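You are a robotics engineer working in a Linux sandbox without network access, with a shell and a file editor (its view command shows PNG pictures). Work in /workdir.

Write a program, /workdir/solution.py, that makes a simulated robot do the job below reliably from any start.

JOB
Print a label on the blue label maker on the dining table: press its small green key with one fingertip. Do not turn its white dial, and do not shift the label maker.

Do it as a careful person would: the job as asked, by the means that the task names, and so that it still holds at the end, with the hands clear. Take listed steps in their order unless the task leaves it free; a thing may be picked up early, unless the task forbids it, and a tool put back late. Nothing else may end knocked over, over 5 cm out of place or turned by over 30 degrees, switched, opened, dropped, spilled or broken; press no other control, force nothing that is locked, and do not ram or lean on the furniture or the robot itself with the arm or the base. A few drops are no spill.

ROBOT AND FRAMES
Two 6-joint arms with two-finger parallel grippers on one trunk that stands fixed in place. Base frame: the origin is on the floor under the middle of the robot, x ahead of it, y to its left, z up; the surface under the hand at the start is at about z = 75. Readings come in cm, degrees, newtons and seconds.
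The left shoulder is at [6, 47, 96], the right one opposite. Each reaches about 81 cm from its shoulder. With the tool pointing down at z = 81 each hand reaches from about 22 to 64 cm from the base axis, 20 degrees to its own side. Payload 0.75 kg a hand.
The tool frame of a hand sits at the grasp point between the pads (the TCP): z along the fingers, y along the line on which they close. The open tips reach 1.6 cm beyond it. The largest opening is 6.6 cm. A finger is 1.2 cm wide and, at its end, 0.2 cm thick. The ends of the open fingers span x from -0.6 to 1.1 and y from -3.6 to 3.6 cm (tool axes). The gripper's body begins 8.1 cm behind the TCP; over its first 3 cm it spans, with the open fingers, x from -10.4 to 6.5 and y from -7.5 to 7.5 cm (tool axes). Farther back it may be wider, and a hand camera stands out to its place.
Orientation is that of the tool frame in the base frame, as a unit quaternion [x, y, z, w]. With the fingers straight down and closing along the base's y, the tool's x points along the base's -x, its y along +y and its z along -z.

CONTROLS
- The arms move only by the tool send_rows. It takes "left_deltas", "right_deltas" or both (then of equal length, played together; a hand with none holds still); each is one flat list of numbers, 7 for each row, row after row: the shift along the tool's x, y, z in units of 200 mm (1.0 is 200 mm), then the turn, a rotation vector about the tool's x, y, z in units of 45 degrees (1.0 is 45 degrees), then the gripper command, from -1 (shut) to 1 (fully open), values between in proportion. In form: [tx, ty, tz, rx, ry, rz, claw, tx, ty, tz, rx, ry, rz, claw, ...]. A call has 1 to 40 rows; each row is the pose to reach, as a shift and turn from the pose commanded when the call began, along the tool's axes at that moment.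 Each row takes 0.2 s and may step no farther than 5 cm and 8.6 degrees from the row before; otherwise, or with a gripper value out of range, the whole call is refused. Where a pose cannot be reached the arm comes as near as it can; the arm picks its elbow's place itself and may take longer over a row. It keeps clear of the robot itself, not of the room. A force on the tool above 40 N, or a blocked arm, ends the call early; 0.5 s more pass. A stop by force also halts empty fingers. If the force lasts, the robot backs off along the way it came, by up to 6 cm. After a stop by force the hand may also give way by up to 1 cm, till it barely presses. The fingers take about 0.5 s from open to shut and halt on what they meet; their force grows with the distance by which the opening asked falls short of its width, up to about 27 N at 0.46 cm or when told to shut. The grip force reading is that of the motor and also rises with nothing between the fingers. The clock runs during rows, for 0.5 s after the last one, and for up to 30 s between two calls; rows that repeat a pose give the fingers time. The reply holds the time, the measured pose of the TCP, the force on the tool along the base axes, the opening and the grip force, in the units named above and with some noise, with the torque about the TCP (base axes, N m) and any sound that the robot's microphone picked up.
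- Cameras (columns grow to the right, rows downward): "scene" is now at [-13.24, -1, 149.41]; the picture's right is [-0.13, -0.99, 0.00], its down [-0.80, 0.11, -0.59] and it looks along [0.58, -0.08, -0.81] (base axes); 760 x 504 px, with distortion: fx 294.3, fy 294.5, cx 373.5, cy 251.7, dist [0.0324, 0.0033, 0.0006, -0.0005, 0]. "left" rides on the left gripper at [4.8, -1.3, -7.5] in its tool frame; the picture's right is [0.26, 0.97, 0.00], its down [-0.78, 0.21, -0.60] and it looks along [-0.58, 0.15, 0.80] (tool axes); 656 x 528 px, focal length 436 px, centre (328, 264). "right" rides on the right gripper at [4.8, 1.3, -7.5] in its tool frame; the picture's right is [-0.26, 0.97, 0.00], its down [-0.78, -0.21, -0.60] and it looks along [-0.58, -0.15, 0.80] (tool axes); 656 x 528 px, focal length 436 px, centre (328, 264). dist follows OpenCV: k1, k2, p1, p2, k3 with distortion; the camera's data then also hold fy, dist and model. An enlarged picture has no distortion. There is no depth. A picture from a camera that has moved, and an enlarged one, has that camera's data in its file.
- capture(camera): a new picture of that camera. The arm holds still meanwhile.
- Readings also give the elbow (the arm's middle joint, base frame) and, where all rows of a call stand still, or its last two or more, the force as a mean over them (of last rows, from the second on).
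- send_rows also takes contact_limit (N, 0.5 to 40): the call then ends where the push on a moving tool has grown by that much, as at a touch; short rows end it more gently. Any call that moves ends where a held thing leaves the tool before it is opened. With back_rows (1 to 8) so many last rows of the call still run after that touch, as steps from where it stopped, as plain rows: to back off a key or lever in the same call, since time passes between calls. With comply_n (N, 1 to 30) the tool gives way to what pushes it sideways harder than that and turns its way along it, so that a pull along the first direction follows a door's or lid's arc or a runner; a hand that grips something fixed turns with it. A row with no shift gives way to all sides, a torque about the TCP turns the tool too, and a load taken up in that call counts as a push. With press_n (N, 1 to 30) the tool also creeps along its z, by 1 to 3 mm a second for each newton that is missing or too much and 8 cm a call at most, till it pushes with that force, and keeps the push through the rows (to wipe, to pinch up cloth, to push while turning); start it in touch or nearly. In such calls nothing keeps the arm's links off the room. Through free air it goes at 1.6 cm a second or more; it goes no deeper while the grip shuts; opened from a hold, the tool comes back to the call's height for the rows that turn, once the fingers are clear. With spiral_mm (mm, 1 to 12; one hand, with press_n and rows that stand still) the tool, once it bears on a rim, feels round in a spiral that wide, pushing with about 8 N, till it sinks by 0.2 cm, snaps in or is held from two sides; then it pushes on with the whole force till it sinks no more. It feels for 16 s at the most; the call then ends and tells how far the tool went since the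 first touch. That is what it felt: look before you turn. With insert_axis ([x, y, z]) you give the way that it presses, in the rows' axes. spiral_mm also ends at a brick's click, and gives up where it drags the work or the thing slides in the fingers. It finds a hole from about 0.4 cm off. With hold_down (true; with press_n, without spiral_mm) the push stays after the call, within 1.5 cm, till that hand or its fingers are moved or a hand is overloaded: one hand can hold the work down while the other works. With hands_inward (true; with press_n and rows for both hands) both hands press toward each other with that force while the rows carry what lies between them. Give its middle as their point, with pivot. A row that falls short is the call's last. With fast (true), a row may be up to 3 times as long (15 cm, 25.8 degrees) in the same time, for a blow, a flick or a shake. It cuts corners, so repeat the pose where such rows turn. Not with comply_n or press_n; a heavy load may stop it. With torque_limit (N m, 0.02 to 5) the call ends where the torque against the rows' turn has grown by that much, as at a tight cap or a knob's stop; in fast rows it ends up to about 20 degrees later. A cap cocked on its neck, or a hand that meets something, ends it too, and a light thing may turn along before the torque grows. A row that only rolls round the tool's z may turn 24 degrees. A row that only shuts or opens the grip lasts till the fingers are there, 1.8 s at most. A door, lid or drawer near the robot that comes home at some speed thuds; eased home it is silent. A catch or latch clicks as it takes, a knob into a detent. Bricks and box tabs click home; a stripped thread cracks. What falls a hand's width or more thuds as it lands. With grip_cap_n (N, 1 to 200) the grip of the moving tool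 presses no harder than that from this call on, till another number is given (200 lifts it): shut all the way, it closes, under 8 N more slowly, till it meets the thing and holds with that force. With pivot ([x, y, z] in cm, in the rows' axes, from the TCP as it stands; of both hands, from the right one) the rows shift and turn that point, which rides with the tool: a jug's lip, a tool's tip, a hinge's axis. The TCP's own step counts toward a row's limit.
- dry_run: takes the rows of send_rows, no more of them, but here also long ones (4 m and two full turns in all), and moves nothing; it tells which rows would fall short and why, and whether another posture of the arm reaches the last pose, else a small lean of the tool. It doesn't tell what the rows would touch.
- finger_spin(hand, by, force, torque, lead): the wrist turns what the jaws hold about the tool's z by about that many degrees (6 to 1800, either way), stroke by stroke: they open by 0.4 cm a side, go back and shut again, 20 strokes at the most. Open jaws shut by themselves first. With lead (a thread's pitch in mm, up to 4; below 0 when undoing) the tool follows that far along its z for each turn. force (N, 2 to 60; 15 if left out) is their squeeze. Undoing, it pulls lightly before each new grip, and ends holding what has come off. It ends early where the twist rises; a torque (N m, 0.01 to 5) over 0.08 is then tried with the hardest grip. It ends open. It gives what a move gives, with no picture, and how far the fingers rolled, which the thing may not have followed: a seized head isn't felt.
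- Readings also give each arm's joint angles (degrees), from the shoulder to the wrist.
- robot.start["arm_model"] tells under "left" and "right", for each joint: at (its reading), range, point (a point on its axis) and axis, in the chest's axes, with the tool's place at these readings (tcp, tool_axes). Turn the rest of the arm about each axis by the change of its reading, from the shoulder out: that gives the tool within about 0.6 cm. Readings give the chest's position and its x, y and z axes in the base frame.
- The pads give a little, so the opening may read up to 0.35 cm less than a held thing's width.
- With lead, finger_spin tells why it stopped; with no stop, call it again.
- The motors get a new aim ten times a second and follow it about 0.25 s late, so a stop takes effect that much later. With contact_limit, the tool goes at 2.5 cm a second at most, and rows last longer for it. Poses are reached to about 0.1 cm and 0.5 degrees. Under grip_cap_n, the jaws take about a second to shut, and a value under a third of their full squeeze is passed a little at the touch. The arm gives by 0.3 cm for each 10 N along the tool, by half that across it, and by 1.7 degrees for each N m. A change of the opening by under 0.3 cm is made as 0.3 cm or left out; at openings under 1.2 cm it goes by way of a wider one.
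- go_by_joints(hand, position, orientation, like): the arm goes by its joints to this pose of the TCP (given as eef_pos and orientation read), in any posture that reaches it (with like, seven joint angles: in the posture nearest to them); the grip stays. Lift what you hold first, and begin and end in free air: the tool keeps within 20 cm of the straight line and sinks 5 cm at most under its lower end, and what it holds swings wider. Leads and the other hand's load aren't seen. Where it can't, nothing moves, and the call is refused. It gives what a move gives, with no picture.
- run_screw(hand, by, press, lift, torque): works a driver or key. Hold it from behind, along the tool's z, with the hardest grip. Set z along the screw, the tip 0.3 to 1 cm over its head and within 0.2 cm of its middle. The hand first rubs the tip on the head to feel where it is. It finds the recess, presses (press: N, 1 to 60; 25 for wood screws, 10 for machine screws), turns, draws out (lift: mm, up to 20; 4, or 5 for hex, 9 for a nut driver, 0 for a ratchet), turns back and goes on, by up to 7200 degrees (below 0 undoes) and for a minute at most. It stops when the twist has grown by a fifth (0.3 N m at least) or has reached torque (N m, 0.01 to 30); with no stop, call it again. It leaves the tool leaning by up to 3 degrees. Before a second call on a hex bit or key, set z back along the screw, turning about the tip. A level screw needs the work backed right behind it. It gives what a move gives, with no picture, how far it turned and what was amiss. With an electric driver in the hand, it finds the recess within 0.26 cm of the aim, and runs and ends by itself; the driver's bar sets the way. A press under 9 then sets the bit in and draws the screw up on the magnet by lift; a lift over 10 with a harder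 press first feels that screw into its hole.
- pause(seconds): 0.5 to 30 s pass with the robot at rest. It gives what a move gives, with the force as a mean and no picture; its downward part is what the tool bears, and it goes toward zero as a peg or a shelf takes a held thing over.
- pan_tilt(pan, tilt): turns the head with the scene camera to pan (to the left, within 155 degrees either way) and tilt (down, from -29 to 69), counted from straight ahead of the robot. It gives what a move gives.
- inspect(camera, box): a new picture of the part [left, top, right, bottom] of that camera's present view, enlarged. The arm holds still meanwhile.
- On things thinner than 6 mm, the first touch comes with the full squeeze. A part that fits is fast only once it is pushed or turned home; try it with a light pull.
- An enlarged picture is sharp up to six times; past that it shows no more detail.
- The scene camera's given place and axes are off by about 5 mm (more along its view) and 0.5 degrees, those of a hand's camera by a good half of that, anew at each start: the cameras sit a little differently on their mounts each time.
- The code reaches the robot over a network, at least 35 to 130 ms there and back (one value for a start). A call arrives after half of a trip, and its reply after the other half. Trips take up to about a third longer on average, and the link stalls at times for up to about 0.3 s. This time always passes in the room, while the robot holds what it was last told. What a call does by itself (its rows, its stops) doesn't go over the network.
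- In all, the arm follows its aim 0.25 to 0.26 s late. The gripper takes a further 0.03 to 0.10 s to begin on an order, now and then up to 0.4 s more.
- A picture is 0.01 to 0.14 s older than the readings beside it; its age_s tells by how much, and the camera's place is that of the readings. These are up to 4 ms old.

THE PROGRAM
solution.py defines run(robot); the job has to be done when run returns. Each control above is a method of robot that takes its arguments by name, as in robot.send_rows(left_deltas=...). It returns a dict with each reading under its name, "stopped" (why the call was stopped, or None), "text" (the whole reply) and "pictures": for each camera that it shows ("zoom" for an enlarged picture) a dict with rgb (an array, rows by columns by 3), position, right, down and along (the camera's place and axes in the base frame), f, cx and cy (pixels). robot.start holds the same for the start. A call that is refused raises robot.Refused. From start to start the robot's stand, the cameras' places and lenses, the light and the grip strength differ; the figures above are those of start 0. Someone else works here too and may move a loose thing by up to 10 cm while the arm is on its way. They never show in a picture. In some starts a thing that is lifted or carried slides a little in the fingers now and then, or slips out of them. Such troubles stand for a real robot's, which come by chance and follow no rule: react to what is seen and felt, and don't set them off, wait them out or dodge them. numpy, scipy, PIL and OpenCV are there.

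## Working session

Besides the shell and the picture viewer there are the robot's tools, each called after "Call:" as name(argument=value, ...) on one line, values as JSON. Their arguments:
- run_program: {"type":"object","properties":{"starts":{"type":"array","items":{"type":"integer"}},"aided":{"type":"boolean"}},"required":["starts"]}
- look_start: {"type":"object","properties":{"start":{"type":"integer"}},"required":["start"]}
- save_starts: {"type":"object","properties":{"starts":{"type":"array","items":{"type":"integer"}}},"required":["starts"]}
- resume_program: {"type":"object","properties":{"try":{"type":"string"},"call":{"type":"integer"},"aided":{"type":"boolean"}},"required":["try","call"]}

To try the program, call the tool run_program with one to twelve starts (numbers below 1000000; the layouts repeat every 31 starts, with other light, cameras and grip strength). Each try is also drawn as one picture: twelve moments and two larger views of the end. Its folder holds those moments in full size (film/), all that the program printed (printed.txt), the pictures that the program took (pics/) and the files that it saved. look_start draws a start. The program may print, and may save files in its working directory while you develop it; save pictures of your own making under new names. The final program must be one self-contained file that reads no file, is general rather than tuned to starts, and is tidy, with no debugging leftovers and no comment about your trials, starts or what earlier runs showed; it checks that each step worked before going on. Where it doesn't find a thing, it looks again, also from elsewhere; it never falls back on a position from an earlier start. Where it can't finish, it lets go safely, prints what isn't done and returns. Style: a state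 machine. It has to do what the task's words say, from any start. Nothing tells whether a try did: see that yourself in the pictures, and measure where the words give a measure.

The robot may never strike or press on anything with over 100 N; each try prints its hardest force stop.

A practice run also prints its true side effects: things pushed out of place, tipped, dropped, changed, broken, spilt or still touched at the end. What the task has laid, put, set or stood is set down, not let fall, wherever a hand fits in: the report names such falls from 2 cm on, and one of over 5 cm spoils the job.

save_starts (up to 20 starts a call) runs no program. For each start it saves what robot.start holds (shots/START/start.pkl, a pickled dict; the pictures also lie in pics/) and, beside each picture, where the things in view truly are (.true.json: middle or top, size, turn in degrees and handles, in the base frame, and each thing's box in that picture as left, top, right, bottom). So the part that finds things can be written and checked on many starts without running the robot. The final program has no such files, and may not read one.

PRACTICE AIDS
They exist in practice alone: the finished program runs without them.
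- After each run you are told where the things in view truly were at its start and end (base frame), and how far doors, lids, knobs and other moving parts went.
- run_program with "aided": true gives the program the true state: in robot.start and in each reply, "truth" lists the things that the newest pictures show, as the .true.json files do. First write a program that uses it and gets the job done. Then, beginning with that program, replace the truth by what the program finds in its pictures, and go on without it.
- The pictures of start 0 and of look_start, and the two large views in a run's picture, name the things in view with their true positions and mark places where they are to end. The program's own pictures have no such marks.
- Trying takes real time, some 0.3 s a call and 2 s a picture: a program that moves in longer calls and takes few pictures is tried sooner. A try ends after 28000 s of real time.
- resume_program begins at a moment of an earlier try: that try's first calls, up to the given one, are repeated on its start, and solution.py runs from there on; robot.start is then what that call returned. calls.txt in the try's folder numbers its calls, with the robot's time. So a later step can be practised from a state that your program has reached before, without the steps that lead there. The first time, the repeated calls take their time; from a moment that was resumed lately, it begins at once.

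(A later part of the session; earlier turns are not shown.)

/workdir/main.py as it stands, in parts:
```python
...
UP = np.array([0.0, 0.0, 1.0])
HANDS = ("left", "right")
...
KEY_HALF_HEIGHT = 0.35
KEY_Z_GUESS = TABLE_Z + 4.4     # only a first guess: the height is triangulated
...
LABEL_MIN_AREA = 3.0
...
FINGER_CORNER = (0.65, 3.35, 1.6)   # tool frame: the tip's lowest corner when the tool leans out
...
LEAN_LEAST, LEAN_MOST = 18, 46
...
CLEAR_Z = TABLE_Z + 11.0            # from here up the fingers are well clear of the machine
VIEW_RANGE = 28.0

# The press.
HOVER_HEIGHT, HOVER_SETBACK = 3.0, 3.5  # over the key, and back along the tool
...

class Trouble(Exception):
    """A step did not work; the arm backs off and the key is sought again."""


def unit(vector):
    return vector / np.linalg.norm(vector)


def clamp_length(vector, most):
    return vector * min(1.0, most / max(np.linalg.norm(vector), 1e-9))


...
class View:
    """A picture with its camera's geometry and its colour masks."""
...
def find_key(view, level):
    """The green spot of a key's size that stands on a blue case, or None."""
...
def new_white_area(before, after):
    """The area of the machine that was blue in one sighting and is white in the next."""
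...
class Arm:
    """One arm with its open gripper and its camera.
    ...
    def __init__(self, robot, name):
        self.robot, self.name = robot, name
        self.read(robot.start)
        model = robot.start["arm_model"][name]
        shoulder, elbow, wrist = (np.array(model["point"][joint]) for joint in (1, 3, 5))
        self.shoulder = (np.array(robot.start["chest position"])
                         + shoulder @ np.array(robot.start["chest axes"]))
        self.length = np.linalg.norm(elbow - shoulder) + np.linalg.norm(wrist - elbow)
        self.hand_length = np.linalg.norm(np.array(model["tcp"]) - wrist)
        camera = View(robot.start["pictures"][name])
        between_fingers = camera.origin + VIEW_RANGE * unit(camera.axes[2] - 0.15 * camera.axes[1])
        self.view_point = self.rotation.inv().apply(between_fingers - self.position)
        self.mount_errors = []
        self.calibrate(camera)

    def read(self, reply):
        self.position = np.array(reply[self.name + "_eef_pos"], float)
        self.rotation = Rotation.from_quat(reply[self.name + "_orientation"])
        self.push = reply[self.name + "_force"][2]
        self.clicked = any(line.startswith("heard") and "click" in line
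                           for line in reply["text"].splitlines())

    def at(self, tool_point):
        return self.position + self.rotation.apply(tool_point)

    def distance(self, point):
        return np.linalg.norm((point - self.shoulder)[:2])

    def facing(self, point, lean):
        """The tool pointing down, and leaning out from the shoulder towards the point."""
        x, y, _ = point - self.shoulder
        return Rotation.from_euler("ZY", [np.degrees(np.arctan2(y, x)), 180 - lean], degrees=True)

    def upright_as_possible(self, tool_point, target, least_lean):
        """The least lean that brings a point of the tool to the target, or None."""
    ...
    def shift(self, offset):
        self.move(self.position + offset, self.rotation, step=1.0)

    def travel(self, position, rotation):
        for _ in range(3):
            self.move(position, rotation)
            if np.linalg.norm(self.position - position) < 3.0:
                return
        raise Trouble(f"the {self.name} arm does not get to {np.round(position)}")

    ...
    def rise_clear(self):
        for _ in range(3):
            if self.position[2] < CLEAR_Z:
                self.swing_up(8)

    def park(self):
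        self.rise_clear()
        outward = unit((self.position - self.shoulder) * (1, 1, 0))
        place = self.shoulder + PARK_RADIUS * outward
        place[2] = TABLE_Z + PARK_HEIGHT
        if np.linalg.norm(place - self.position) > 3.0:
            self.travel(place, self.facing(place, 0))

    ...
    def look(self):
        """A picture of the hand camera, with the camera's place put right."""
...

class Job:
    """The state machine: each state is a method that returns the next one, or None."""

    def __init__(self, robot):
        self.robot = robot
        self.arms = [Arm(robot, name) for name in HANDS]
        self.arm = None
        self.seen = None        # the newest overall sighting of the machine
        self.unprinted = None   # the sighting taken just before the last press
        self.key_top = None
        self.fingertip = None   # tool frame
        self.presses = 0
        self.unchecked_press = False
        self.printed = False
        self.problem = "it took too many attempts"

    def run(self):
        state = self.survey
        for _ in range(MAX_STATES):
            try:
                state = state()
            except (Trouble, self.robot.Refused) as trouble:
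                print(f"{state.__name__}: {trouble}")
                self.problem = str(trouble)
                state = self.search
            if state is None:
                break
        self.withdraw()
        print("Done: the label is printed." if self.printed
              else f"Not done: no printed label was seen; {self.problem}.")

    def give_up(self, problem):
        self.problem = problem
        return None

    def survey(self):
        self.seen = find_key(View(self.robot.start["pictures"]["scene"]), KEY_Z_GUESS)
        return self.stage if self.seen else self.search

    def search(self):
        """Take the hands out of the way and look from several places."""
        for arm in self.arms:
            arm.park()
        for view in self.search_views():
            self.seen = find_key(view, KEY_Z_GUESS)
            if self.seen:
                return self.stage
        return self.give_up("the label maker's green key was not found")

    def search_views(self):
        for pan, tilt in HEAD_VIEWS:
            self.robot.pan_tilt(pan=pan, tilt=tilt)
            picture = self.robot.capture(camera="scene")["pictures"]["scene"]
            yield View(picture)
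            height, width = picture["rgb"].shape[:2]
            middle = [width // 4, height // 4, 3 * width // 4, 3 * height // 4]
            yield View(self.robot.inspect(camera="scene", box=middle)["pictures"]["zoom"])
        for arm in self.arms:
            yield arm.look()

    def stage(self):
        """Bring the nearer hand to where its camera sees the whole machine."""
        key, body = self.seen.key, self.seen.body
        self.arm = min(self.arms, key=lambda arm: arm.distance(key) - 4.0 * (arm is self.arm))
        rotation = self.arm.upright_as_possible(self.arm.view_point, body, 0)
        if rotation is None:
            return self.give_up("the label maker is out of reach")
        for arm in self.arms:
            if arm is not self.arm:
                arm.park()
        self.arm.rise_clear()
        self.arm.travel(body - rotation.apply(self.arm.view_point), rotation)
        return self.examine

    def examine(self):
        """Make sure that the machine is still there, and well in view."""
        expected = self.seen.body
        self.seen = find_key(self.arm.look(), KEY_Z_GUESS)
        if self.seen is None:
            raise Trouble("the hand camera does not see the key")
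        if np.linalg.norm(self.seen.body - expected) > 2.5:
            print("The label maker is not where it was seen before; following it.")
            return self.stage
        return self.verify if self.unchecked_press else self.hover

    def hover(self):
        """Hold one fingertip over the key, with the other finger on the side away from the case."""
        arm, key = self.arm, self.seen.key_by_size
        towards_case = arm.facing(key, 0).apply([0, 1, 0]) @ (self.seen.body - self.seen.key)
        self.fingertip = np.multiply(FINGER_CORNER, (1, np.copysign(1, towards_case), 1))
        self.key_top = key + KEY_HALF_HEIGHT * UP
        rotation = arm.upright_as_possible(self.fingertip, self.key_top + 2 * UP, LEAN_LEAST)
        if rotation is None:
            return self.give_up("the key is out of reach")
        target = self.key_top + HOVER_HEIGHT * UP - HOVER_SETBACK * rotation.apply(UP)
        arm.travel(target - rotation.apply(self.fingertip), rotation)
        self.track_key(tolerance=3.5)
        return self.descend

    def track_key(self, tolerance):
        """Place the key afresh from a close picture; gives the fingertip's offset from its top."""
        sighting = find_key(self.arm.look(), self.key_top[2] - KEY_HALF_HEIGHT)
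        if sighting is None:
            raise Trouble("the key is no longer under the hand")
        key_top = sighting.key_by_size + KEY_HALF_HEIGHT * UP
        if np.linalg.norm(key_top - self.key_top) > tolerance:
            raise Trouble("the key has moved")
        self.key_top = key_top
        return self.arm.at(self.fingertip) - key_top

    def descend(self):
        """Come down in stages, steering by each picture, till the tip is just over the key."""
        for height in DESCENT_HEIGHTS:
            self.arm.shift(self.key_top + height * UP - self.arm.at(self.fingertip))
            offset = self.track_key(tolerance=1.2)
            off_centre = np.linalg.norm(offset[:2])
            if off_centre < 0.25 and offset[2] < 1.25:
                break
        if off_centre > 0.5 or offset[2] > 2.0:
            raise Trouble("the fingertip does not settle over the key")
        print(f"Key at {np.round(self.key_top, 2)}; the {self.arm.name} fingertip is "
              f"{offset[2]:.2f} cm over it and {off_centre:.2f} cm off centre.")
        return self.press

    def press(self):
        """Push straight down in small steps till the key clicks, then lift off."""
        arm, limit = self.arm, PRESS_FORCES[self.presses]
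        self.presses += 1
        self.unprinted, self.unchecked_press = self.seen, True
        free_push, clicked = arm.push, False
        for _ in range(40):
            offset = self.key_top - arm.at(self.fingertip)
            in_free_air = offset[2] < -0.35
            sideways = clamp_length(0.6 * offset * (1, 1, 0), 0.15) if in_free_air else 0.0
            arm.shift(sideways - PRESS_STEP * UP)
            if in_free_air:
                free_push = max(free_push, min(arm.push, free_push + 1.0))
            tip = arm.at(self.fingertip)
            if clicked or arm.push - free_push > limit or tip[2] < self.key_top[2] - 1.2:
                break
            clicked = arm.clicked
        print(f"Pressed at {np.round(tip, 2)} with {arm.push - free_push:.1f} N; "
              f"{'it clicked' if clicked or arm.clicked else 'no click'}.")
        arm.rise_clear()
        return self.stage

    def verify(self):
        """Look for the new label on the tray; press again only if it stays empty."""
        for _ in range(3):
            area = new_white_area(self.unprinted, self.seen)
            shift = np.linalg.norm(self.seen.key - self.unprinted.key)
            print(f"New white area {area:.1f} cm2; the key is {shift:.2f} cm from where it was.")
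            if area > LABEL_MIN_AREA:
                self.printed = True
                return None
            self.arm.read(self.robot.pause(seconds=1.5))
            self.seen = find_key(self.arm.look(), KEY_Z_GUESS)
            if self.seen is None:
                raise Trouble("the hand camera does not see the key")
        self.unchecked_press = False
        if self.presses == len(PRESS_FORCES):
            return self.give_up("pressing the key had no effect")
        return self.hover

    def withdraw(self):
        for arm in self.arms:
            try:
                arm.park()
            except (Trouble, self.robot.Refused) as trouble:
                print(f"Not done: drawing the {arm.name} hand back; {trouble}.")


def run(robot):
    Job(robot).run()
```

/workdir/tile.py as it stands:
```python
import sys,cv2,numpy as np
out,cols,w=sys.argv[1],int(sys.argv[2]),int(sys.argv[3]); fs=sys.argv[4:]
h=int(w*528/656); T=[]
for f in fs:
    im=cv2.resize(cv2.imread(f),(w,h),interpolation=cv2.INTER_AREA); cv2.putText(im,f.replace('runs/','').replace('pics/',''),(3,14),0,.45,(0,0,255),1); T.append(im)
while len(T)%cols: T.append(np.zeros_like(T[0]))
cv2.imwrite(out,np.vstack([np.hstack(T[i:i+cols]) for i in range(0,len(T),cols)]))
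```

Call:
run_program(starts=[0,1,2,3], aided=true)

```text
start 0: the program ran to its end; ended at 26 s after 28 calls; force stops 0; side effects: none; picture: runs/005_start0/film.png
truly, at the start (base frame, cm): label maker print button middle [51.5, 4.5, 79.4], slid to -0.0 (shut 0.0, open 0.3); label word dial middle [56.5, 10.0, 80.3], turned to 0.0 degrees (shut 0.0, open 120.0); label maker middle [53.0, 8.0, 77.0], turned -90.0 degrees; badge press lever middle [68.9, -12.0, 95.2], turned to -0.0 degrees (shut 0.0, open 78.0); badge blank middle [55.0, -25.5, 75.4], turned -90.0 degrees; badge press middle [66.0, -12.0, 79.1], turned -90.0 degrees; rubber stamp middle [55.0, -36.0, 78.1], turned -90.0 degrees; badge blank middle [62.2, -25.5, 75.4], turned -90.0 degrees
truly, at the end (base frame, cm): label maker print button middle [51.5, 4.5, 79.4], slid to -0.0 (shut 0.0, open 0.3); label word dial middle [56.5, 10.0, 80.3], turned to 0.0 degrees (shut 0.0, open 120.0); badge blank middle [55.0, -25.5, 75.4], turned -90.0 degrees; label maker middle [53.0, 8.0, 77.0], turned -90.0 degrees; rubber stamp middle [55.0, -36.0, 78.1], turned -90.0 degrees; badge press lever middle [68.9, -12.0, 95.2], turned to -0.0 degrees (shut 0.0, open 78.0); badge blank middle [62.2, -25.5, 75.4], turned -90.0 degrees; ink pad middle [55.0, -44.0, 75.7], turned 0.0 degrees
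truly, parts that move: label maker print button slides from 0 (shut) to 3 (open) mm: -0 at the start, -0 to 1.9 on the way, -0 at the end; label word dial turns from 0 (shut) to 120 (open) degrees: 0 at the start, 0 to 0 on the way, 0 at the end; badge press lever turns from 0 (shut) to 78 (open) degrees: -0 at the start, -0 to -0 on the way, -0 at the end; crank lantern switch turns from 0 (shut) to 44 (open) degrees: -0 at the start, -0 to -0 on the way, -0 at the end
5, 79.4])]
   track [51.85  4.74 79.6 ] offset [-0.24  1.47  6.17]
   mv left 10.5 short [-0.16  0.27 -0.3 ] tip [51.69  5.   82.09] lean 18.4 [-15.4, 16.9, 2.0]  [(-0.0, [51.5, 4.5, 79.4])]
   track [51.76  4.51 79.64] offset [-0.06  0.49  2.46]
   mv left 11.6 short [ 0.11 -0.    0.05] tip [51.87  4.51 81.49] lean 18.5 [-16.9, 17.5, 1.6]  [(-0.0, [51.5, 4.5, 79.4])]
   track [51.74  4.44 79.67] offset [0.12 0.07 1.81]
   mv left 12.7 short [ 0.15 -0.1   0.21] tip [51.9   4.33 80.99] lean 18.8 [-6.2, 7.4, 3.7]  [(-0.0, [51.5, 4.5, 79.4])]
   track [51.68  4.42 79.73] offset [ 0.22 -0.09  1.26]
   mv left 13.6 short [-0.02  0.   -0.26] tip [51.66  4.42 80.36] lean 18.7 [6.3, -6.2, 4.1]  [(-0.0, [51.5, 4.5, 79.4])]
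   track [51.72  4.4  79.71] offset [-0.06  0.03  0.65]
Key at [51.72  4.4  79.71]; the left fingertip is 0.65 cm over it and 0.07 cm off centre.
   mv left 14.4 short [-0.08 -0.02  0.15] tip [51.62  4.38 80.31] lean 18.7 [1.2, 1.8, 4.3]  [(-0.0, [51.5, 4.5, 79.4])]
   mv left 15.2 short [-0.   -0.05  0.23] tip [51.69  4.34 80.35] lean 18.9 [-4.8, 5.4, 4.0]  [(-0.0, [51.5, 4.5, 79.4])]
   mv left 16.0 short [-0.02 -0.04 -0.06] tip [51.68  4.33 80.09] lean 18.8 [-4.6, 5.4, 4.0]  [(-0.0, [51.5, 4.5, 79.4])]
   mv left 16.8 short [ 0.02 -0.1   0.16] tip [51.73  4.27 80.05] lean 19.2 [3.7, -2.5, 4.8]  [(-0.0, [51.5, 4.5, 79.4])]
   mv left 17.6 short [-0.03  0.02 -0.12] tip [51.7   4.29 79.72] lean 19.1 [-2.6, 2.6, 4.7]  [(-0.0, [51.5, 4.5, 79.4])]
   mv left 18.4 short [ 0.01 -0.01  0.05] tip [51.71  4.28 79.57] lean 19.1 [-6.9, 7.6, 5.2]  [(0.11, [51.5, 4.5, 79.3])]
   mv left 19.1 short [ 0.03 -0.01  0.14] tip [51.74  4.27 79.51] lean 19.1 [-5.6, 6.5, 6.3] CLICK [(0.18, [51.5, 4.5, 79.2])]
   mv left 19.9 short [ 0.05 -0.05  0.19] tip [51.79  4.21 79.5 ] lean 19.3 [1.5, -0.9, 6.1]  [(0.19, [51.5, 4.5, 79.2])]
Pressed at [51.79  4.21 79.5 ] with 1.3 N; it clicked.
   mv left 21.4 short [-0.4   0.46 -3.41] tip [52.49  3.53 84.98] lean 24.1 [2.5, -3.4, -7.3]  [(-0.0, [51.5, 4.5, 79.4])]
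   mv left 23.4 short [-0.06 -0.09  0.29] tip [48.07 15.62 93.54] lean 1.9 [8.4, -7.0, -4.7]  [(-0.0, [51.5, 4.5, 79.4])]
New white area 13.4 cm2; the key is 0.03 cm from where it was.
   mv left 26.1 short [ 0.11 -0.04  0.66] tip [ 32.21  29.19 100.04] lean 1.5 [10.2, -9.0, 1.2]  [(-0.0, [51.5, 4.5, 79.4])]
Done: the label is printed.
mount [[[-0.4, 0.27, 0.72], [-0.47, 0.24, 0.72], [-0.43, 0.24, 0.72], [-0.44, 0.27, 0.7], [-0.48, 0.23, 0.7]], [[-0.42, 0.14, 0.62]]]

start 1: the program ran to its end; ended at 23 s after 24 calls; force stops 0; side effects: none; picture: runs/005_start1/film.png
truly, at the start (base frame, cm): label maker print button middle [56.5, 9.5, 79.4], slid to -0.0 (shut 0.0, open 0.3); label word dial middle [61.5, 15.0, 80.3], turned to 0.0 degrees (shut 0.0, open 120.0); label maker middle [58.0, 13.0, 77.0], turned -90.0 degrees; badge blank middle [60.0, -20.5, 75.4], turned -90.0 degrees; rubber stamp middle [60.0, -31.0, 78.1], turned -90.0 degrees; badge press lever middle [73.9, -7.0, 95.2], turned to -0.0 degrees (shut 0.0, open 78.0); badge blank middle [67.2, -20.5, 75.4], turned -90.0 degrees
truly, at the end (base frame, cm): label maker print button middle [56.5, 9.5, 79.4], slid to -0.0 (shut 0.0, open 0.3); label word dial middle [61.5, 15.0, 80.3], turned to 0.0 degrees (shut 0.0, open 120.0); label maker middle [58.0, 13.0, 77.0], turned -90.0 degrees; badge blank middle [60.0, -20.5, 75.4], turned -90.0 degrees; rubber stamp middle [60.0, -31.0, 78.1], turned -90.0 degrees
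truly, parts that move: label maker print button slides from 0 (shut) to 3 (open) mm: -0 at the start, -0 to 3 on the way, -0 at the end; label word dial turns from 0 (shut) to 120 (open) degrees: 0 at the start, 0 to 0 on the way, 0 at the end; badge press lever turns from 0 (shut) to 78 (open) degrees: -0 at the start, -0 to -0 on the way, -0 at the end; crank lantern switch turns from 0 (shut) to 44 (open) degrees: -0 at the start, -0 to -0 on the way, -0 at the end
12.1, 5.1]  [(-0.0, [56.5, 9.5, 79.4])]
   mv left 5.2 short [-0.02  0.26  0.29] tip [48.74 15.31 95.18] lean 1.3 [-22.1, 17.1, -6.7]  [(-0.0, [56.5, 9.5, 79.4])]
   mv left 7.1 short [-0.09 -0.05  0.02] tip [55.51 10.16 85.87] lean 20.3 [-10.9, 9.8, 1.4]  [(-0.0, [56.5, 9.5, 79.4])]
   track [56.6   9.55 79.66] offset [-1.08  0.6   6.21]
   mv left 9.0 short [-0.16 -0.19 -0.16] tip [56.44  9.36 82.3 ] lean 20.3 [-20.6, 17.0, 1.2]  [(-0.0, [56.5, 9.5, 79.4])]
   track [56.59  9.55 79.77] offset [-0.16 -0.19  2.53]
   mv left 10.0 short [ 0.15 -0.18  0.33] tip [56.76  9.36 81.9 ] lean 20.9 [-7.5, 4.9, 4.2]  [(-0.0, [56.5, 9.5, 79.4])]
   track [56.53  9.55 79.81] offset [ 0.23 -0.19  2.09]
   mv left 11.1 short [ 0.15 -0.13  0.24] tip [56.69  9.41 81.15] lean 21.3 [5.7, -4.4, 5.3]  [(-0.0, [56.5, 9.5, 79.4])]
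   track [56.56  9.54 79.73] offset [ 0.13 -0.12  1.42]
   mv left 12.0 short [-0.04  0.01 -0.11] tip [56.52  9.54 80.52] lean 21.3 [6.7, -6.7, 4.8]  [(-0.0, [56.5, 9.5, 79.4])]
   track [56.65  9.55 79.73] offset [-0.13 -0.01  0.79]
Key at [56.65  9.55 79.73]; the left fingertip is 0.79 cm over it and 0.13 cm off centre.
   mv left 12.8 short [-0.1   0.07 -0.1 ] tip [56.49  9.62 80.22] lean 20.9 [-6.8, 3.2, 4.8]  [(-0.0, [56.5, 9.5, 79.4])]
   mv left 13.6 short [-0.09  0.13 -0.15] tip [56.5   9.71 79.87] lean 20.8 [-11.0, 8.0, 4.0]  [(-0.0, [56.5, 9.5, 79.4])]
   mv left 14.4 short [ 0.   -0.02  0.05] tip [56.5   9.69 79.72] lean 20.8 [-14.4, 10.7, 4.7]  [(0.03, [56.5, 9.5, 79.3])]
   mv left 15.2 short [ 0.1  -0.05  0.18] tip [56.6   9.64 79.7 ] lean 21.0 [-10.1, 8.0, 5.1]  [(0.06, [56.5, 9.5, 79.3])]
   mv left 15.9 short [-0.01  0.02  0.05] tip [56.6   9.65 79.55] lean 20.9 [-16.4, 12.8, 4.6] CLICK [(0.22, [56.5, 9.5, 79.2])]
   mv left 16.7 short [ 0.03 -0.03  0.09] tip [56.63  9.62 79.44] lean 21.0 [-14.7, 10.6, 7.1]  [(0.3, [56.5, 9.5, 79.1])]
Pressed at [56.63  9.62 79.44] with 2.3 N; it clicked.
   mv left 18.1 short [-0.27  0.25 -3.21] tip [57.6   8.85 85.13] lean 26.5 [7.8, -6.7, -6.7]  [(-0.0, [56.5, 9.5, 79.4])]
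   mv left 19.9 short [-0.04 -0.01  0.02] tip [51.25 19.17 92.97] lean 3.0 [-3.0, 1.1, -9.7]  [(-0.0, [56.5, 9.5, 79.4])]
New white area 14.5 cm2; the key is 0.10 cm from where it was.
   mv left 22.7 short [ 0.15 -0.    1.  ] tip [ 33.72  31.66 100.38] lean 2.4 [12.9, -9.3, 1.9]  [(-0.0, [56.5, 9.5, 79.4])]
Done: the label is printed.
mount [[[-0.1, 0.12, -0.08], [-0.1, 0.17, -0.07], [-0.14, 0.12, -0.11]], [[-0.24, 0.29, 0.11]]]

start 2: the program ran to its end; ended at 149 s after 104 calls; force stops 0; side effects: none; picture: runs/005_start2/film.png
truly, at the start (base frame, cm): label maker print button middle [51.5, -0.5, 79.4], slid to -0.0 (shut 0.0, open 0.3); label word dial middle [56.5, 5.0, 80.3], turned to 0.0 degrees (shut 0.0, open 120.0); badge press lever middle [68.9, -17.0, 95.2], turned to -0.0 degrees (shut 0.0, open 78.0); label maker middle [53.0, 3.0, 77.0], turned -90.0 degrees; badge blank middle [55.0, -30.5, 75.4], turned -90.0 degrees; badge press middle [66.0, -17.0, 79.1], turned -90.0 degrees; badge blank middle [62.2, -30.5, 75.4], turned -90.0 degrees; rubber stamp middle [55.0, -41.0, 78.1], turned -90.0 degrees; badge blank middle [69.4, -30.5, 75.4], turned -90.0 degrees; ink pad middle [55.0, -49.0, 75.7], turned 0.0 degrees
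truly, at the end (base frame, cm): label maker print button middle [51.5, -0.5, 79.4], slid to -0.0 (shut 0.0, open 0.3); label word dial middle [56.5, 5.0, 80.3], turned to 0.0 degrees (shut 0.0, open 120.0); badge blank middle [55.0, -30.5, 75.4], turned -90.0 degrees; rubber stamp middle [55.0, -41.0, 78.1], turned -90.0 degrees; badge press lever middle [68.9, -17.0, 95.2], turned to -0.0 degrees (shut 0.0, open 78.0); badge blank middle [62.2, -30.5, 75.4], turned -90.0 degrees; label maker middle [53.0, 3.0, 77.0], turned -90.0 degrees; ink pad middle [55.0, -49.0, 75.7], turned 0.0 degrees; badge press middle [66.0, -17.0, 79.1], turned -90.0 degrees
truly, parts that move: label maker print button slides from 0 (shut) to 3 (open) mm: -0 at the start, -0 to -0 on the way, -0 at the end; label word dial turns from 0 (shut) to 120 (open) degrees: 0 at the start, 0 to 0 on the way, 0 at the end; badge press lever turns from 0 (shut) to 78 (open) degrees: -0 at the start, -0 to -0 on the way, -0 at the end
 [(-0.0, [51.5, -0.5, 79.4])]
   mv right 113.8 short [-0.07 -0.63  0.52] tip [41.  -2.5 92.1] lean 11.2 [-18.0, -20.0, -5.3]  [(-0.0, [51.5, -0.5, 79.4])]
   mv right 115.7 short [-0.17  0.23  0.3 ] tip [50.74 -1.4  85.29] lean 27.8 [-5.2, -4.3, 4.5]  [(-0.0, [51.5, -0.5, 79.4])]
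hover: the key is no longer under the hand
   mv right 119.5 short [ 0.49  0.21 -0.8 ] tip [ 27.3  -23.14  98.6 ] lean 0.2 [9.2, 9.7, 1.9]  [(-0.0, [51.5, -0.5, 79.4])]
   mv right 123.7 short [-0.23 -0.33  0.37] tip [40.83 -2.2  91.95] lean 11.0 [-17.4, -20.3, -5.4]  [(-0.0, [51.5, -0.5, 79.4])]
   mv right 125.4 short [-0.15  0.28  0.46] tip [50.53 -1.5  85.96] lean 27.4 [0.0, 1.3, 4.0]  [(-0.0, [51.5, -0.5, 79.4])]
hover: the key is no longer under the hand
   mv right 129.2 short [ 0.32  0.03 -0.6 ] tip [ 27.11 -23.27  98.81] lean 0.6 [11.9, 10.7, 3.0]  [(-0.0, [51.5, -0.5, 79.4])]
   mv right 133.4 short [-0.23 -0.15  0.43] tip [40.84 -2.02 92.01] lean 11.1 [-18.1, -20.5, -6.0]  [(-0.0, [51.5, -0.5, 79.4])]
   mv right 135.3 short [-0.04  0.36  0.46] tip [50.94 -1.28 85.33] lean 28.1 [-2.8, -2.7, 3.4]  [(-0.0, [51.5, -0.5, 79.4])]
hover: the key is no longer under the hand
   mv right 139.1 short [ 0.21  0.12 -0.81] tip [ 27.04 -23.22  98.61] lean 0.3 [11.4, 8.7, 2.3]  [(-0.0, [51.5, -0.5, 79.4])]
   mv right 143.3 short [-0.2  -0.43  0.44] tip [40.85 -2.31 92.02] lean 10.8 [-17.2, -20.3, -4.9]  [(-0.0, [51.5, -0.5, 79.4])]
   mv right 145.1 short [-0.03  0.37  0.59] tip [50.63 -1.39 86.13] lean 27.8 [4.4, 5.1, 6.4]  [(-0.0, [51.5, -0.5, 79.4])]
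hover: the key is no longer under the hand
   mv right 148.8 short [ 0.43  0.01 -0.72] tip [ 27.2  -23.31  98.7 ] lean 0.6 [11.1, 8.9, 3.0]  [(-0.0, [51.5, -0.5, 79.4])]
Not done: no printed label was seen; the key is no longer under the hand.
mount [[[-0.36, 0.17, 0.28]], [[-0.11, 0.16, -0.15], [-0.06, 0.11, -0.17], [-0.22, 0.18, -0.36], [-0.07, 0.16, -0.23], [-0.08, 0.18, -0.2], [-0.1, 0.13, -0.19], [-0.1, 0.15, -0.25], [-0.07, 0.13, -0.19], [-0.05, 0.16, -0.22], [-0.05, 0.15, -0.19], [-0.01, 0.15, -0.23], [-0.07, 0.15, -0.19], [-0.07, 0.14, -0.22], [-0.07, 0.17, -0.2], [0.04, 0.13, -0.19], [-0.04, 0.18, -0.2], [-0.1, 0.16, -0.24], [-0.09, 0.15, -0.21], [-0.07, 0.12, -0.25], [-0.06, 0.15, -0.18], [-0.01, 0.14, -0.15], [-0.06, 0.13, -0.16], [-0.1, 0.14, -0.26], [-0.05, 0.15, -0.2], [-0.1, 0.16, -0.22], [-0.08, 0.17, -0.18], [-0.07, 0.18, -0.26], [-0.09, 0.17, -0.17], [-0.07, 0.16, -0.19], [-0.07, 0.12, -0.19], [-0.04, 0.17, -0.2]]]

start 3: the program ran to its end; ended at 26 s after 29 calls; force stops 0; side effects: none; picture: runs/005_start3/film.png
truly, at the start (base frame, cm): label maker print button middle [56.5, 4.5, 79.4], slid to -0.0 (shut 0.0, open 0.3); label word dial middle [61.5, 10.0, 80.3], turned to 0.0 degrees (shut 0.0, open 120.0); badge blank middle [60.0, -25.5, 75.4], turned -90.0 degrees; label maker middle [58.0, 8.0, 77.0], turned -90.0 degrees; badge press lever middle [73.9, -12.0, 95.2], turned to -0.0 degrees (shut 0.0, open 78.0); rubber stamp middle [60.0, -36.0, 78.1], turned -90.0 degrees; badge blank middle [67.2, -25.5, 75.4], turned -90.0 degrees; badge press middle [71.0, -12.0, 79.1], turned -90.0 degrees; badge blank middle [74.4, -25.5, 75.4], turned -90.0 degrees; ink pad middle [60.0, -44.0, 75.7], turned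 0.0 degrees
truly, at the end (base frame, cm): label maker print button middle [56.5, 4.5, 79.4], slid to -0.0 (shut 0.0, open 0.3); label word dial middle [61.5, 10.0, 80.3], turned to 0.0 degrees (shut 0.0, open 120.0); badge blank middle [60.0, -25.5, 75.4], turned -90.0 degrees; rubber stamp middle [60.0, -36.0, 78.1], turned -90.0 degrees; label maker middle [58.0, 8.0, 77.0], turned -90.0 degrees
truly, parts that move: label maker print button slides from 0 (shut) to 3 (open) mm: -0 at the start, -0 to 3 on the way, -0 at the end; label word dial turns from 0 (shut) to 120 (open) degrees: 0 at the start, 0 to 0 on the way, 0 at the end; badge press lever turns from 0 (shut) to 78 (open) degrees: -0 at the start, -0 to -0 on the way, -0 at the end; crank lantern switch turns from 0 (shut) to 44 (open) degrees: -0 at the start, -0 to -0 on the way, -0 at the end
rt [0.02 0.07 0.02] tip [56.52  4.06 81.78] lean 30.7 [-18.3, 18.4, 3.6]  [(-0.0, [56.5, 4.5, 79.4])]
   track [56.45  4.01 80.  ] offset [0.07 0.05 1.77]
   mv left 10.7 short [ 0.19 -0.11  0.15] tip [56.65  3.88 81.25] lean 31.2 [-10.1, 11.9, 3.1]  [(-0.0, [56.5, 4.5, 79.4])]
   track [56.45  4.   79.98] offset [ 0.2  -0.11  1.28]
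   mv left 11.6 short [ 0.21 -0.21  0.27] tip [56.67  3.78 81.15] lean 31.6 [6.7, -5.6, 4.5]  [(-0.0, [56.5, 4.5, 79.4])]
   track [56.45  3.98 79.92] offset [ 0.22 -0.21  1.23]
   mv left 12.5 short [-0.14  0.09 -0.67] tip [56.3   4.08 80.04] lean 31.3 [10.4, -9.1, 2.2]  [(-0.0, [56.5, 4.5, 79.4])]
   track [56.45  3.95 79.92] offset [-0.15  0.13  0.12]
Key at [56.45  3.95 79.92]; the left fingertip is 0.12 cm over it and 0.20 cm off centre.
   mv left 13.3 short [0.01 0.   0.16] tip [56.31  4.08 80.  ] lean 31.4 [9.9, -8.3, 2.7]  [(-0.0, [56.5, 4.5, 79.4])]
   mv left 14.1 short [0.   0.   0.19] tip [56.31  4.09 80.  ] lean 31.4 [2.4, -3.2, 3.5]  [(-0.0, [56.5, 4.5, 79.4])]
   mv left 14.9 short [ 0.04 -0.04  0.23] tip [56.36  4.04 80.03] lean 31.7 [1.1, 0.2, 4.1]  [(-0.0, [56.5, 4.5, 79.4])]
   mv left 15.7 short [ 0.05 -0.03  0.18] tip [56.41  4.   80.01] lean 31.9 [5.7, -5.8, 5.1]  [(0.01, [56.5, 4.5, 79.4])]
   mv left 16.5 short [ 0.04 -0.04  0.22] tip [56.45  3.96 80.02] lean 32.0 [3.3, -1.9, 5.6]  [(-0.0, [56.5, 4.5, 79.4])]
   mv left 17.2 short [ 0.01 -0.02  0.15] tip [56.47  3.94 79.97] lean 32.1 [2.4, -0.8, 6.9]  [(0.04, [56.5, 4.5, 79.3])]
   mv left 18.0 short [ 0.   -0.03  0.06] tip [56.47  3.91 79.84] lean 32.0 [-2.6, 3.6, 7.3]  [(0.15, [56.5, 4.5, 79.2])]
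   mv left 18.8 short [0.02 0.   0.11] tip [56.49  3.91 79.75] lean 32.1 [-0.6, 2.9, 7.4] CLICK [(0.27, [56.5, 4.5, 79.1])]
   mv left 19.6 short [ 0.05 -0.06  0.13] tip [56.55  3.84 79.69] lean 32.5 [2.6, -2.9, 9.1]  [(0.3, [56.5, 4.5, 79.1])]
Pressed at [56.55  3.84 79.69] with 6.9 N; it clicked.
   mv left 21.3 short [-0.47  0.26 -4.22] tip [57.19  3.06 84.85] lean 37.1 [2.1, -1.9, -6.9]  [(-0.0, [56.5, 4.5, 79.4])]
   mv left 23.2 short [-0.08  0.02  0.33] tip [51.67 15.01 92.41] lean 8.5 [-2.0, 1.0, -8.8]  [(-0.0, [56.5, 4.5, 79.4])]
New white area 14.7 cm2; the key is 0.17 cm from where it was.
   mv left 26.2 short [0.06 0.01 1.09] tip [ 32.74  30.12 100.46] lean 2.1 [12.0, -9.5, 2.3]  [(-0.0, [56.5, 4.5, 79.4])]
Done: the label is printed.
mount [[[-0.4, 0.03, 0.5], [-0.37, 0.03, 0.54], [-0.41, 0.05, 0.53], [-0.43, 0.09, 0.5]], [[-0.14, 0.11, 0.26]]]
```

```bash
cd /workdir; ls runs/005_start2/pics | grep png | head -12; P=runs/005_start2/pics; A=$(ls $P/*_right.png | sed -n 2,3p); B=$(for s in 0 1 3; do ls runs/005_start$s/pics/*_left.png | tail -2 | head -1; done); C=$(ls runs/005_start3/pics/*_left.png | tail -1); python tile.py t.png 3 600 $A $C $B
```

```text
000_left.png
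000_right.png
000_scene.png
004_right.png
006_right.png
010_scene.png
012_right.png
014_right.png
018_scene.png
020_right.png
022_right.png
026_scene.png
```

View /workdir/t.png

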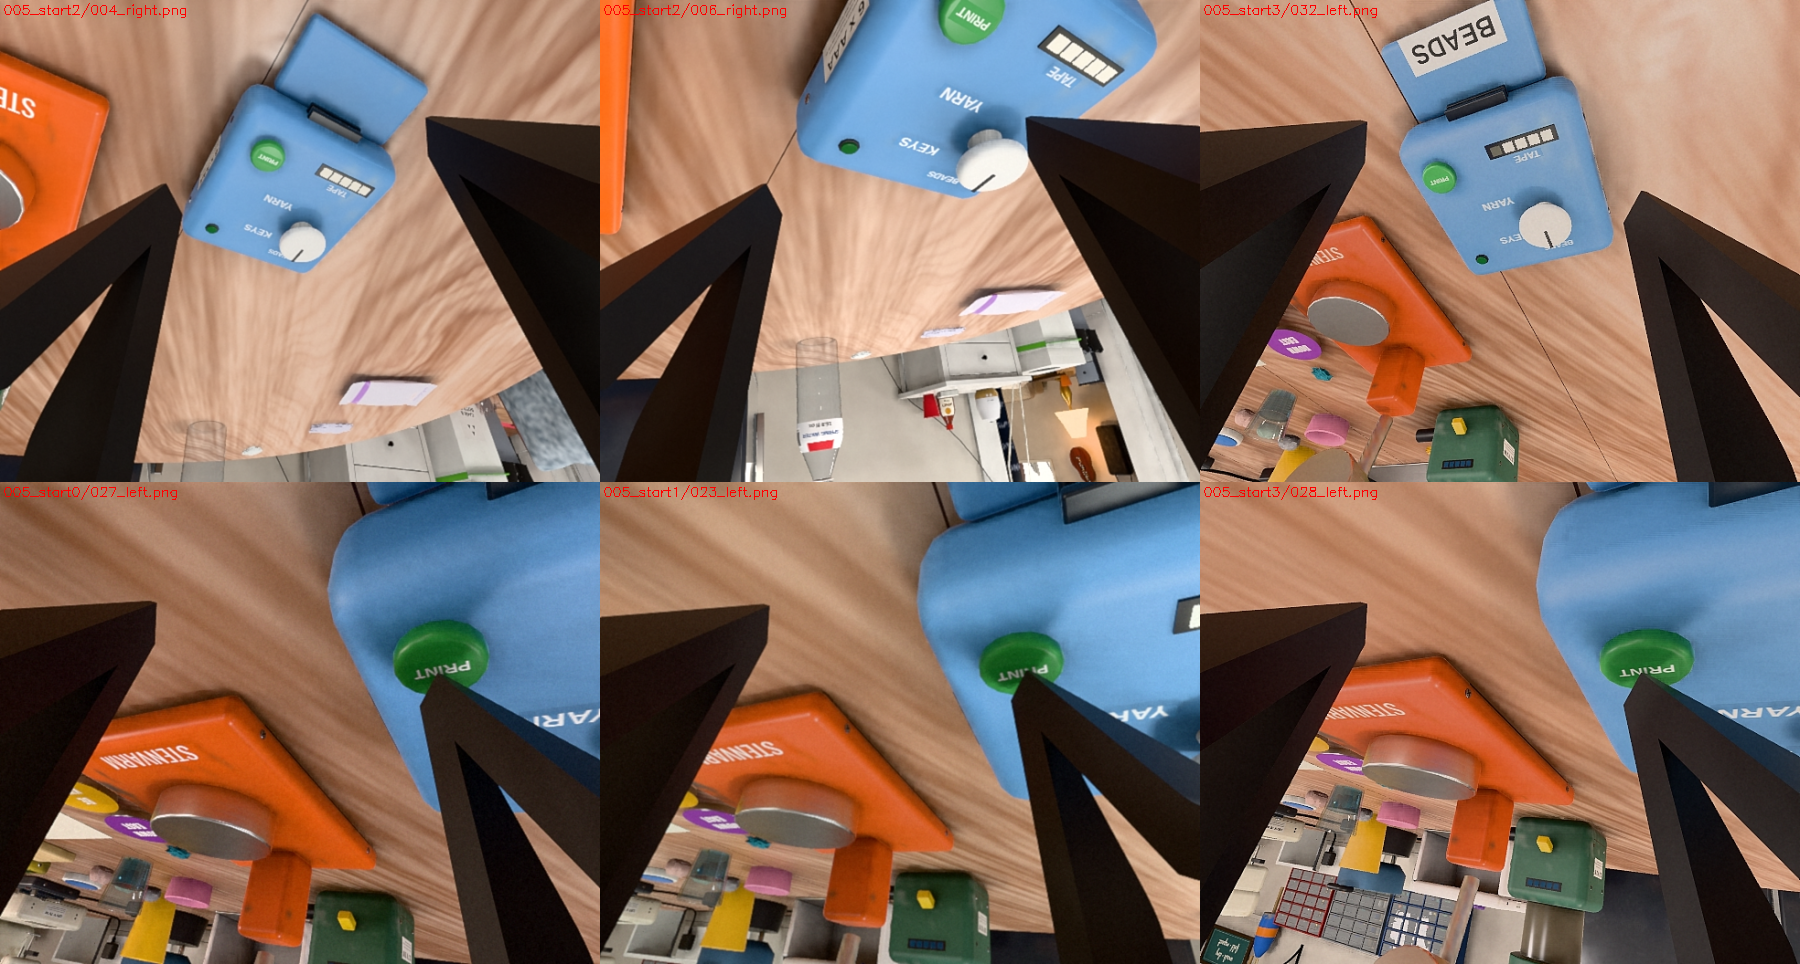

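```bash
cd /workdir; python - <<'E'
s=open('main.py').read()
def rep(a,b):
    global s
    assert s.count(a)==1,(s.count(a),a); s=s.replace(a,b)
a=s.index("# The press."); b=s.index("class Trouble")
s=s[:a]+'''# The press. An approach stage is the tip's height over the key and its setback
# along the camera's axis, which keeps the key in the picture.
HOVER = (3.0, 5.0)
DESCENT = ((2.2, 2.2), (1.6, 0.4), (1.1, 0.0), (0.9, 0.0), (0.8, 0.0), (0.7, 0.0))
AIM_INWARD = 0.25                   # the leaning fingertip's edge runs outward from its corner
PRESS_STEP = 0.2
PRESS_FORCES = (15.0, 23.0, 32.0)   # the most for each try, as read: joint friction is part of it

HEAD_VIEWS = ((0, 48), (25, 45), (-25, 45), (0, 32), (55, 45), (-55, 45))
MAX_TROUBLES = 8
MAX_STATES = 100


'''+s[b:]
rep('''        between_fingers = camera.origin + VIEW_RANGE * unit(camera.axes[2] - 0.15 * camera.axes[1])
        self.view_point = self.rotation.inv().apply(between_fingers - self.position)
''','''        self.view_axis = self.rotation.inv().apply(camera.axes[2])
        self.view_point = (self.rotation.inv().apply(camera.origin - self.position)
                           + VIEW_RANGE * self.view_axis)
''')
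rep('''        self.robot, self.name = robot, name
''','''        self.robot, self.name = robot, name
        self.clicked = False
        self.troubles = 0
''')
rep('''        self.clicked = any(line.startswith("heard") and "click" in line
                           for line in reply["text"].splitlines())
''','''        self.clicked |= any(line.startswith("heard") and "click" in line
                            for line in reply["text"].splitlines())
''')
rep("VIEW_RANGE = 28.0","VIEW_RANGE = 29.0")
a=s.index("class Job:"); b=s.index("def run(robot):\n    Job")
s=s[:a]+'''class Job:
    """The state machine: each state is a method that returns the next one, or None.

    survey / search -> stage -> examine -> hover -> descend -> press -> release
    -> stage -> examine -> verify. After any trouble it goes on with search.
    """

    def __init__(self, robot):
        self.robot = robot
        self.arms = [Arm(robot, name) for name in HANDS]
        self.arm = None
        self.fingertip = None       # the pressing finger's corner, in the tool frame
        self.seen = None            # the newest sighting of the whole machine
        self.before_press = None    # the one before a press whose result is still unchecked
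        self.key_top = None
        self.presses = 0
        self.troubles = 0
        self.printed = False
        self.problem = "it took too many attempts"

    def run(self):
        state = self.survey
        for _ in range(MAX_STATES):
            try:
                state = state()
            except (Trouble, self.robot.Refused) as trouble:
                print(f"{state.__name__}: {trouble}.")
                state = self.recover(trouble)
            if state is None:
                break
        self.withdraw()
        print("Done: the label is printed." if self.printed
              else f"Not done: no printed label was seen; {self.problem}.")

    def recover(self, trouble):
        self.troubles += 1
        if self.arm:
            self.arm.troubles += 1
        return self.search if self.troubles < MAX_TROUBLES else self.give_up(str(trouble))

    def give_up(self, problem):
        self.problem = problem
        return None

    def survey(self):
        self.seen = find_key(View(self.robot.start["pictures"]["scene"]), KEY_Z_GUESS)
        return self.stage if self.seen else self.search

    def search(self):
        """Take the hands out of the way and look from several places."""
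        for arm in self.arms:
            arm.park()
        for view in self.search_views():
            self.seen = find_key(view, KEY_Z_GUESS)
            if self.seen:
                return self.stage
        return self.give_up("the label maker's green key was not found")

    def search_views(self):
        for pan, tilt in HEAD_VIEWS:
            self.robot.pan_tilt(pan=pan, tilt=tilt)
            picture = self.robot.capture(camera="scene")["pictures"]["scene"]
            yield View(picture)
            height, width = picture["rgb"].shape[:2]
            middle = [width // 4, height // 4, 3 * width // 4, 3 * height // 4]
            yield View(self.robot.inspect(camera="scene", box=middle)["pictures"]["zoom"])
        for arm in self.arms:
            yield arm.look()

    def stage(self):
        """Bring a hand to where its camera sees the whole machine.

        The nearer arm is taken; the one in use is favoured, unless it keeps failing.
        """
        key, body = self.seen.key, self.seen.body
        self.arm = min(self.arms, key=lambda arm: (
            arm.distance(key) - 4.0 * (arm is self.arm) + 2.0 * arm.troubles))
        rotation = self.arm.upright_as_possible(self.arm.view_point, body, 0)
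        if rotation is None:
            raise Trouble("the label maker is out of reach")
        for arm in self.arms:
            if arm is not self.arm:
                arm.park()
        self.arm.rise_clear()
        self.arm.travel(body - rotation.apply(self.arm.view_point), rotation)
        return self.examine

    def look_at_machine(self):
        sighting = find_key(self.arm.look(), KEY_Z_GUESS)
        if sighting is None:
            raise Trouble("the hand camera does not see the key")
        self.seen = sighting

    def examine(self):
        """Make sure that the machine is still there, and well in view."""
        expected = self.seen.body
        self.look_at_machine()
        if np.linalg.norm(self.seen.body - expected) > 3.5:
            print("The label maker is off the middle of the view; following it.")
            return self.stage
        return self.verify if self.before_press else self.hover

    def aim(self, rotation, height=0.0, setback=0.0):
        """Where the fingertip is to be at a stage of the approach."""
        outward = unit((self.key_top - self.arm.shoulder) * (1, 1, 0))
        return (self.key_top - AIM_INWARD * outward + height * UP
                - setback * rotation.apply(self.arm.view_axis))

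    def tip_offset(self):
        return self.arm.at(self.fingertip) - self.aim(self.arm.rotation)

    def track_key(self, tolerance):
        """Place the key afresh from a close picture."""
        sighting = find_key(self.arm.look(), self.key_top[2] - KEY_HALF_HEIGHT)
        if sighting is None:
            raise Trouble("the key is not seen under the hand")
        key_top = sighting.key_by_size + KEY_HALF_HEIGHT * UP
        if np.linalg.norm(key_top - self.key_top) > tolerance:
            raise Trouble("the key is not where it was")
        self.key_top = key_top

    def hover(self):
        """Hold one fingertip near the key, with the other finger on the side away from the case."""
        arm, key = self.arm, self.seen.key_by_size
        towards_case = arm.facing(key, 0).apply([0, 1, 0]) @ (self.seen.body - self.seen.key)
        self.fingertip = np.multiply(FINGER_CORNER, (1, np.copysign(1, towards_case), 1))
        self.key_top = key + KEY_HALF_HEIGHT * UP
        rotation = arm.upright_as_possible(self.fingertip, self.key_top + 2 * UP, LEAN_LEAST)
        if rotation is None:
            raise Trouble("the key is out of reach")
        arm.travel(self.aim(rotation, *HOVER) - rotation.apply(self.fingertip), rotation)
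        self.track_key(tolerance=3.5)
        return self.descend

    def descend(self):
        """Come down in stages, steering by each picture, till the tip is just over the key."""
        arm = self.arm
        arm.clicked = False
        for height, setback in DESCENT:
            arm.shift(self.aim(arm.rotation, height, setback) - arm.at(self.fingertip))
            if arm.clicked:
                return self.press
            self.track_key(tolerance=1.2)
            offset = self.tip_offset()
            off_centre = np.linalg.norm(offset[:2])
            if off_centre < 0.3 and offset[2] < 1.4:
                break
        if off_centre > 0.5 or offset[2] > 2.0:
            raise Trouble("the fingertip does not settle over the key")
        print(f"Key at {np.round(self.key_top, 1)}; the {arm.name} fingertip is "
              f"{offset[2]:.1f} cm over it and {off_centre:.1f} cm to the side.")
        return self.press

    def press(self):
        """Push straight down in small steps, to one step past the key's click."""
        arm, limit = self.arm, PRESS_FORCES[self.presses]
        self.presses += 1
        self.before_press = self.seen
        for _ in range(50):
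            last_step, offset = arm.clicked, self.tip_offset()
            in_free_air = offset[2] > 0.35
            sideways = clamp_length(-0.6 * offset * (1, 1, 0), 0.15) if in_free_air else 0.0
            arm.shift(sideways - PRESS_STEP * UP)
            if last_step or arm.push > limit or self.tip_offset()[2] < -1.2:
                break
        print(f"Pressed; {'the key clicked' if arm.clicked else 'no click was heard'}, "
              f"force reading {arm.push:.1f} N.")
        return self.release

    def release(self):
        self.arm.rise_clear()
        if self.tip_offset()[2] < 1.5:
            raise Trouble("the fingertip has not left the key")
        return self.stage

    def verify(self):
        """Look for the new label on the tray; press again only if none appears."""
        for _ in range(3):
            area = new_white_area(self.before_press, self.seen)
            if area > LABEL_MIN_AREA:
                print(f"A label of {area:.0f} cm2 has come out.")
                self.printed = True
                return None
            self.arm.read(self.robot.pause(seconds=1.5))
            self.look_at_machine()
        print("No label has come out.")
        self.before_press = None
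        if self.presses == len(PRESS_FORCES):
            return self.give_up("pressing the key had no effect")
        return self.hover

    def withdraw(self):
        for arm in self.arms:
            try:
                arm.park()
            except (Trouble, self.robot.Refused) as trouble:
                print(f"Not done: drawing the {arm.name} hand back; {trouble}.")


'''+s[b:]
open('main.py','w').write(s)
E
cat > devtail.py <<'E'


_move=Arm.move; _track=Job.track_key; _rel=Job.release; _read=Arm.read
_J={}; _LOG=open('log.txt','w')
def _p(*a): print(*a,file=_LOG,flush=True)
def _r(self,reply):
    _read(self,reply); self._reply=reply
def _m(self,p,R,step=3.5):
    _move(self,p,R,step); j=_J['j']; r=self._reply
    tip=self.at(j.fingertip) if j.fingertip is not None else self.position
    t=[(x.get('now'),x['centre']) for x in r.get('truth',[]) if 'button' in x['name']]
    _p('   mv',self.name,r['clock'],'short',np.round(self.position-p,2),'tip',np.round(tip,2),'lean',round(np.degrees(np.arccos(-self.rotation.apply(UP)[2])),1),r[self.name+'_force'],'CLICK' if self.clicked else '',t)
def _t(self,tolerance):
    _track(self,tolerance); _p('   track',np.round(self.key_top,2),'offset',np.round(self.tip_offset(),2))
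def release(self):
    self.robot.capture(camera=self.arm.name); print('   at press',np.round(self.tip_offset(),2)); return _rel(self)
Arm.move=_m; Job.track_key=_t; Job.release=release; Arm.read=_r
def run(robot):
    _J['j']=j=Job(robot); j.run()
E
cat main.py devtail.py > solution.py
cat > rsum.py <<'E'
import sys,glob,re
for d in sorted(glob.glob(f'runs/{sys.argv[1]}_*'),key=lambda p:int(p.split('start')[1])):
    print(d[5:],'|',' '.join(l.strip() for l in open(d+'/printed.txt'))[:600])
E
```

```text
(no output)
```

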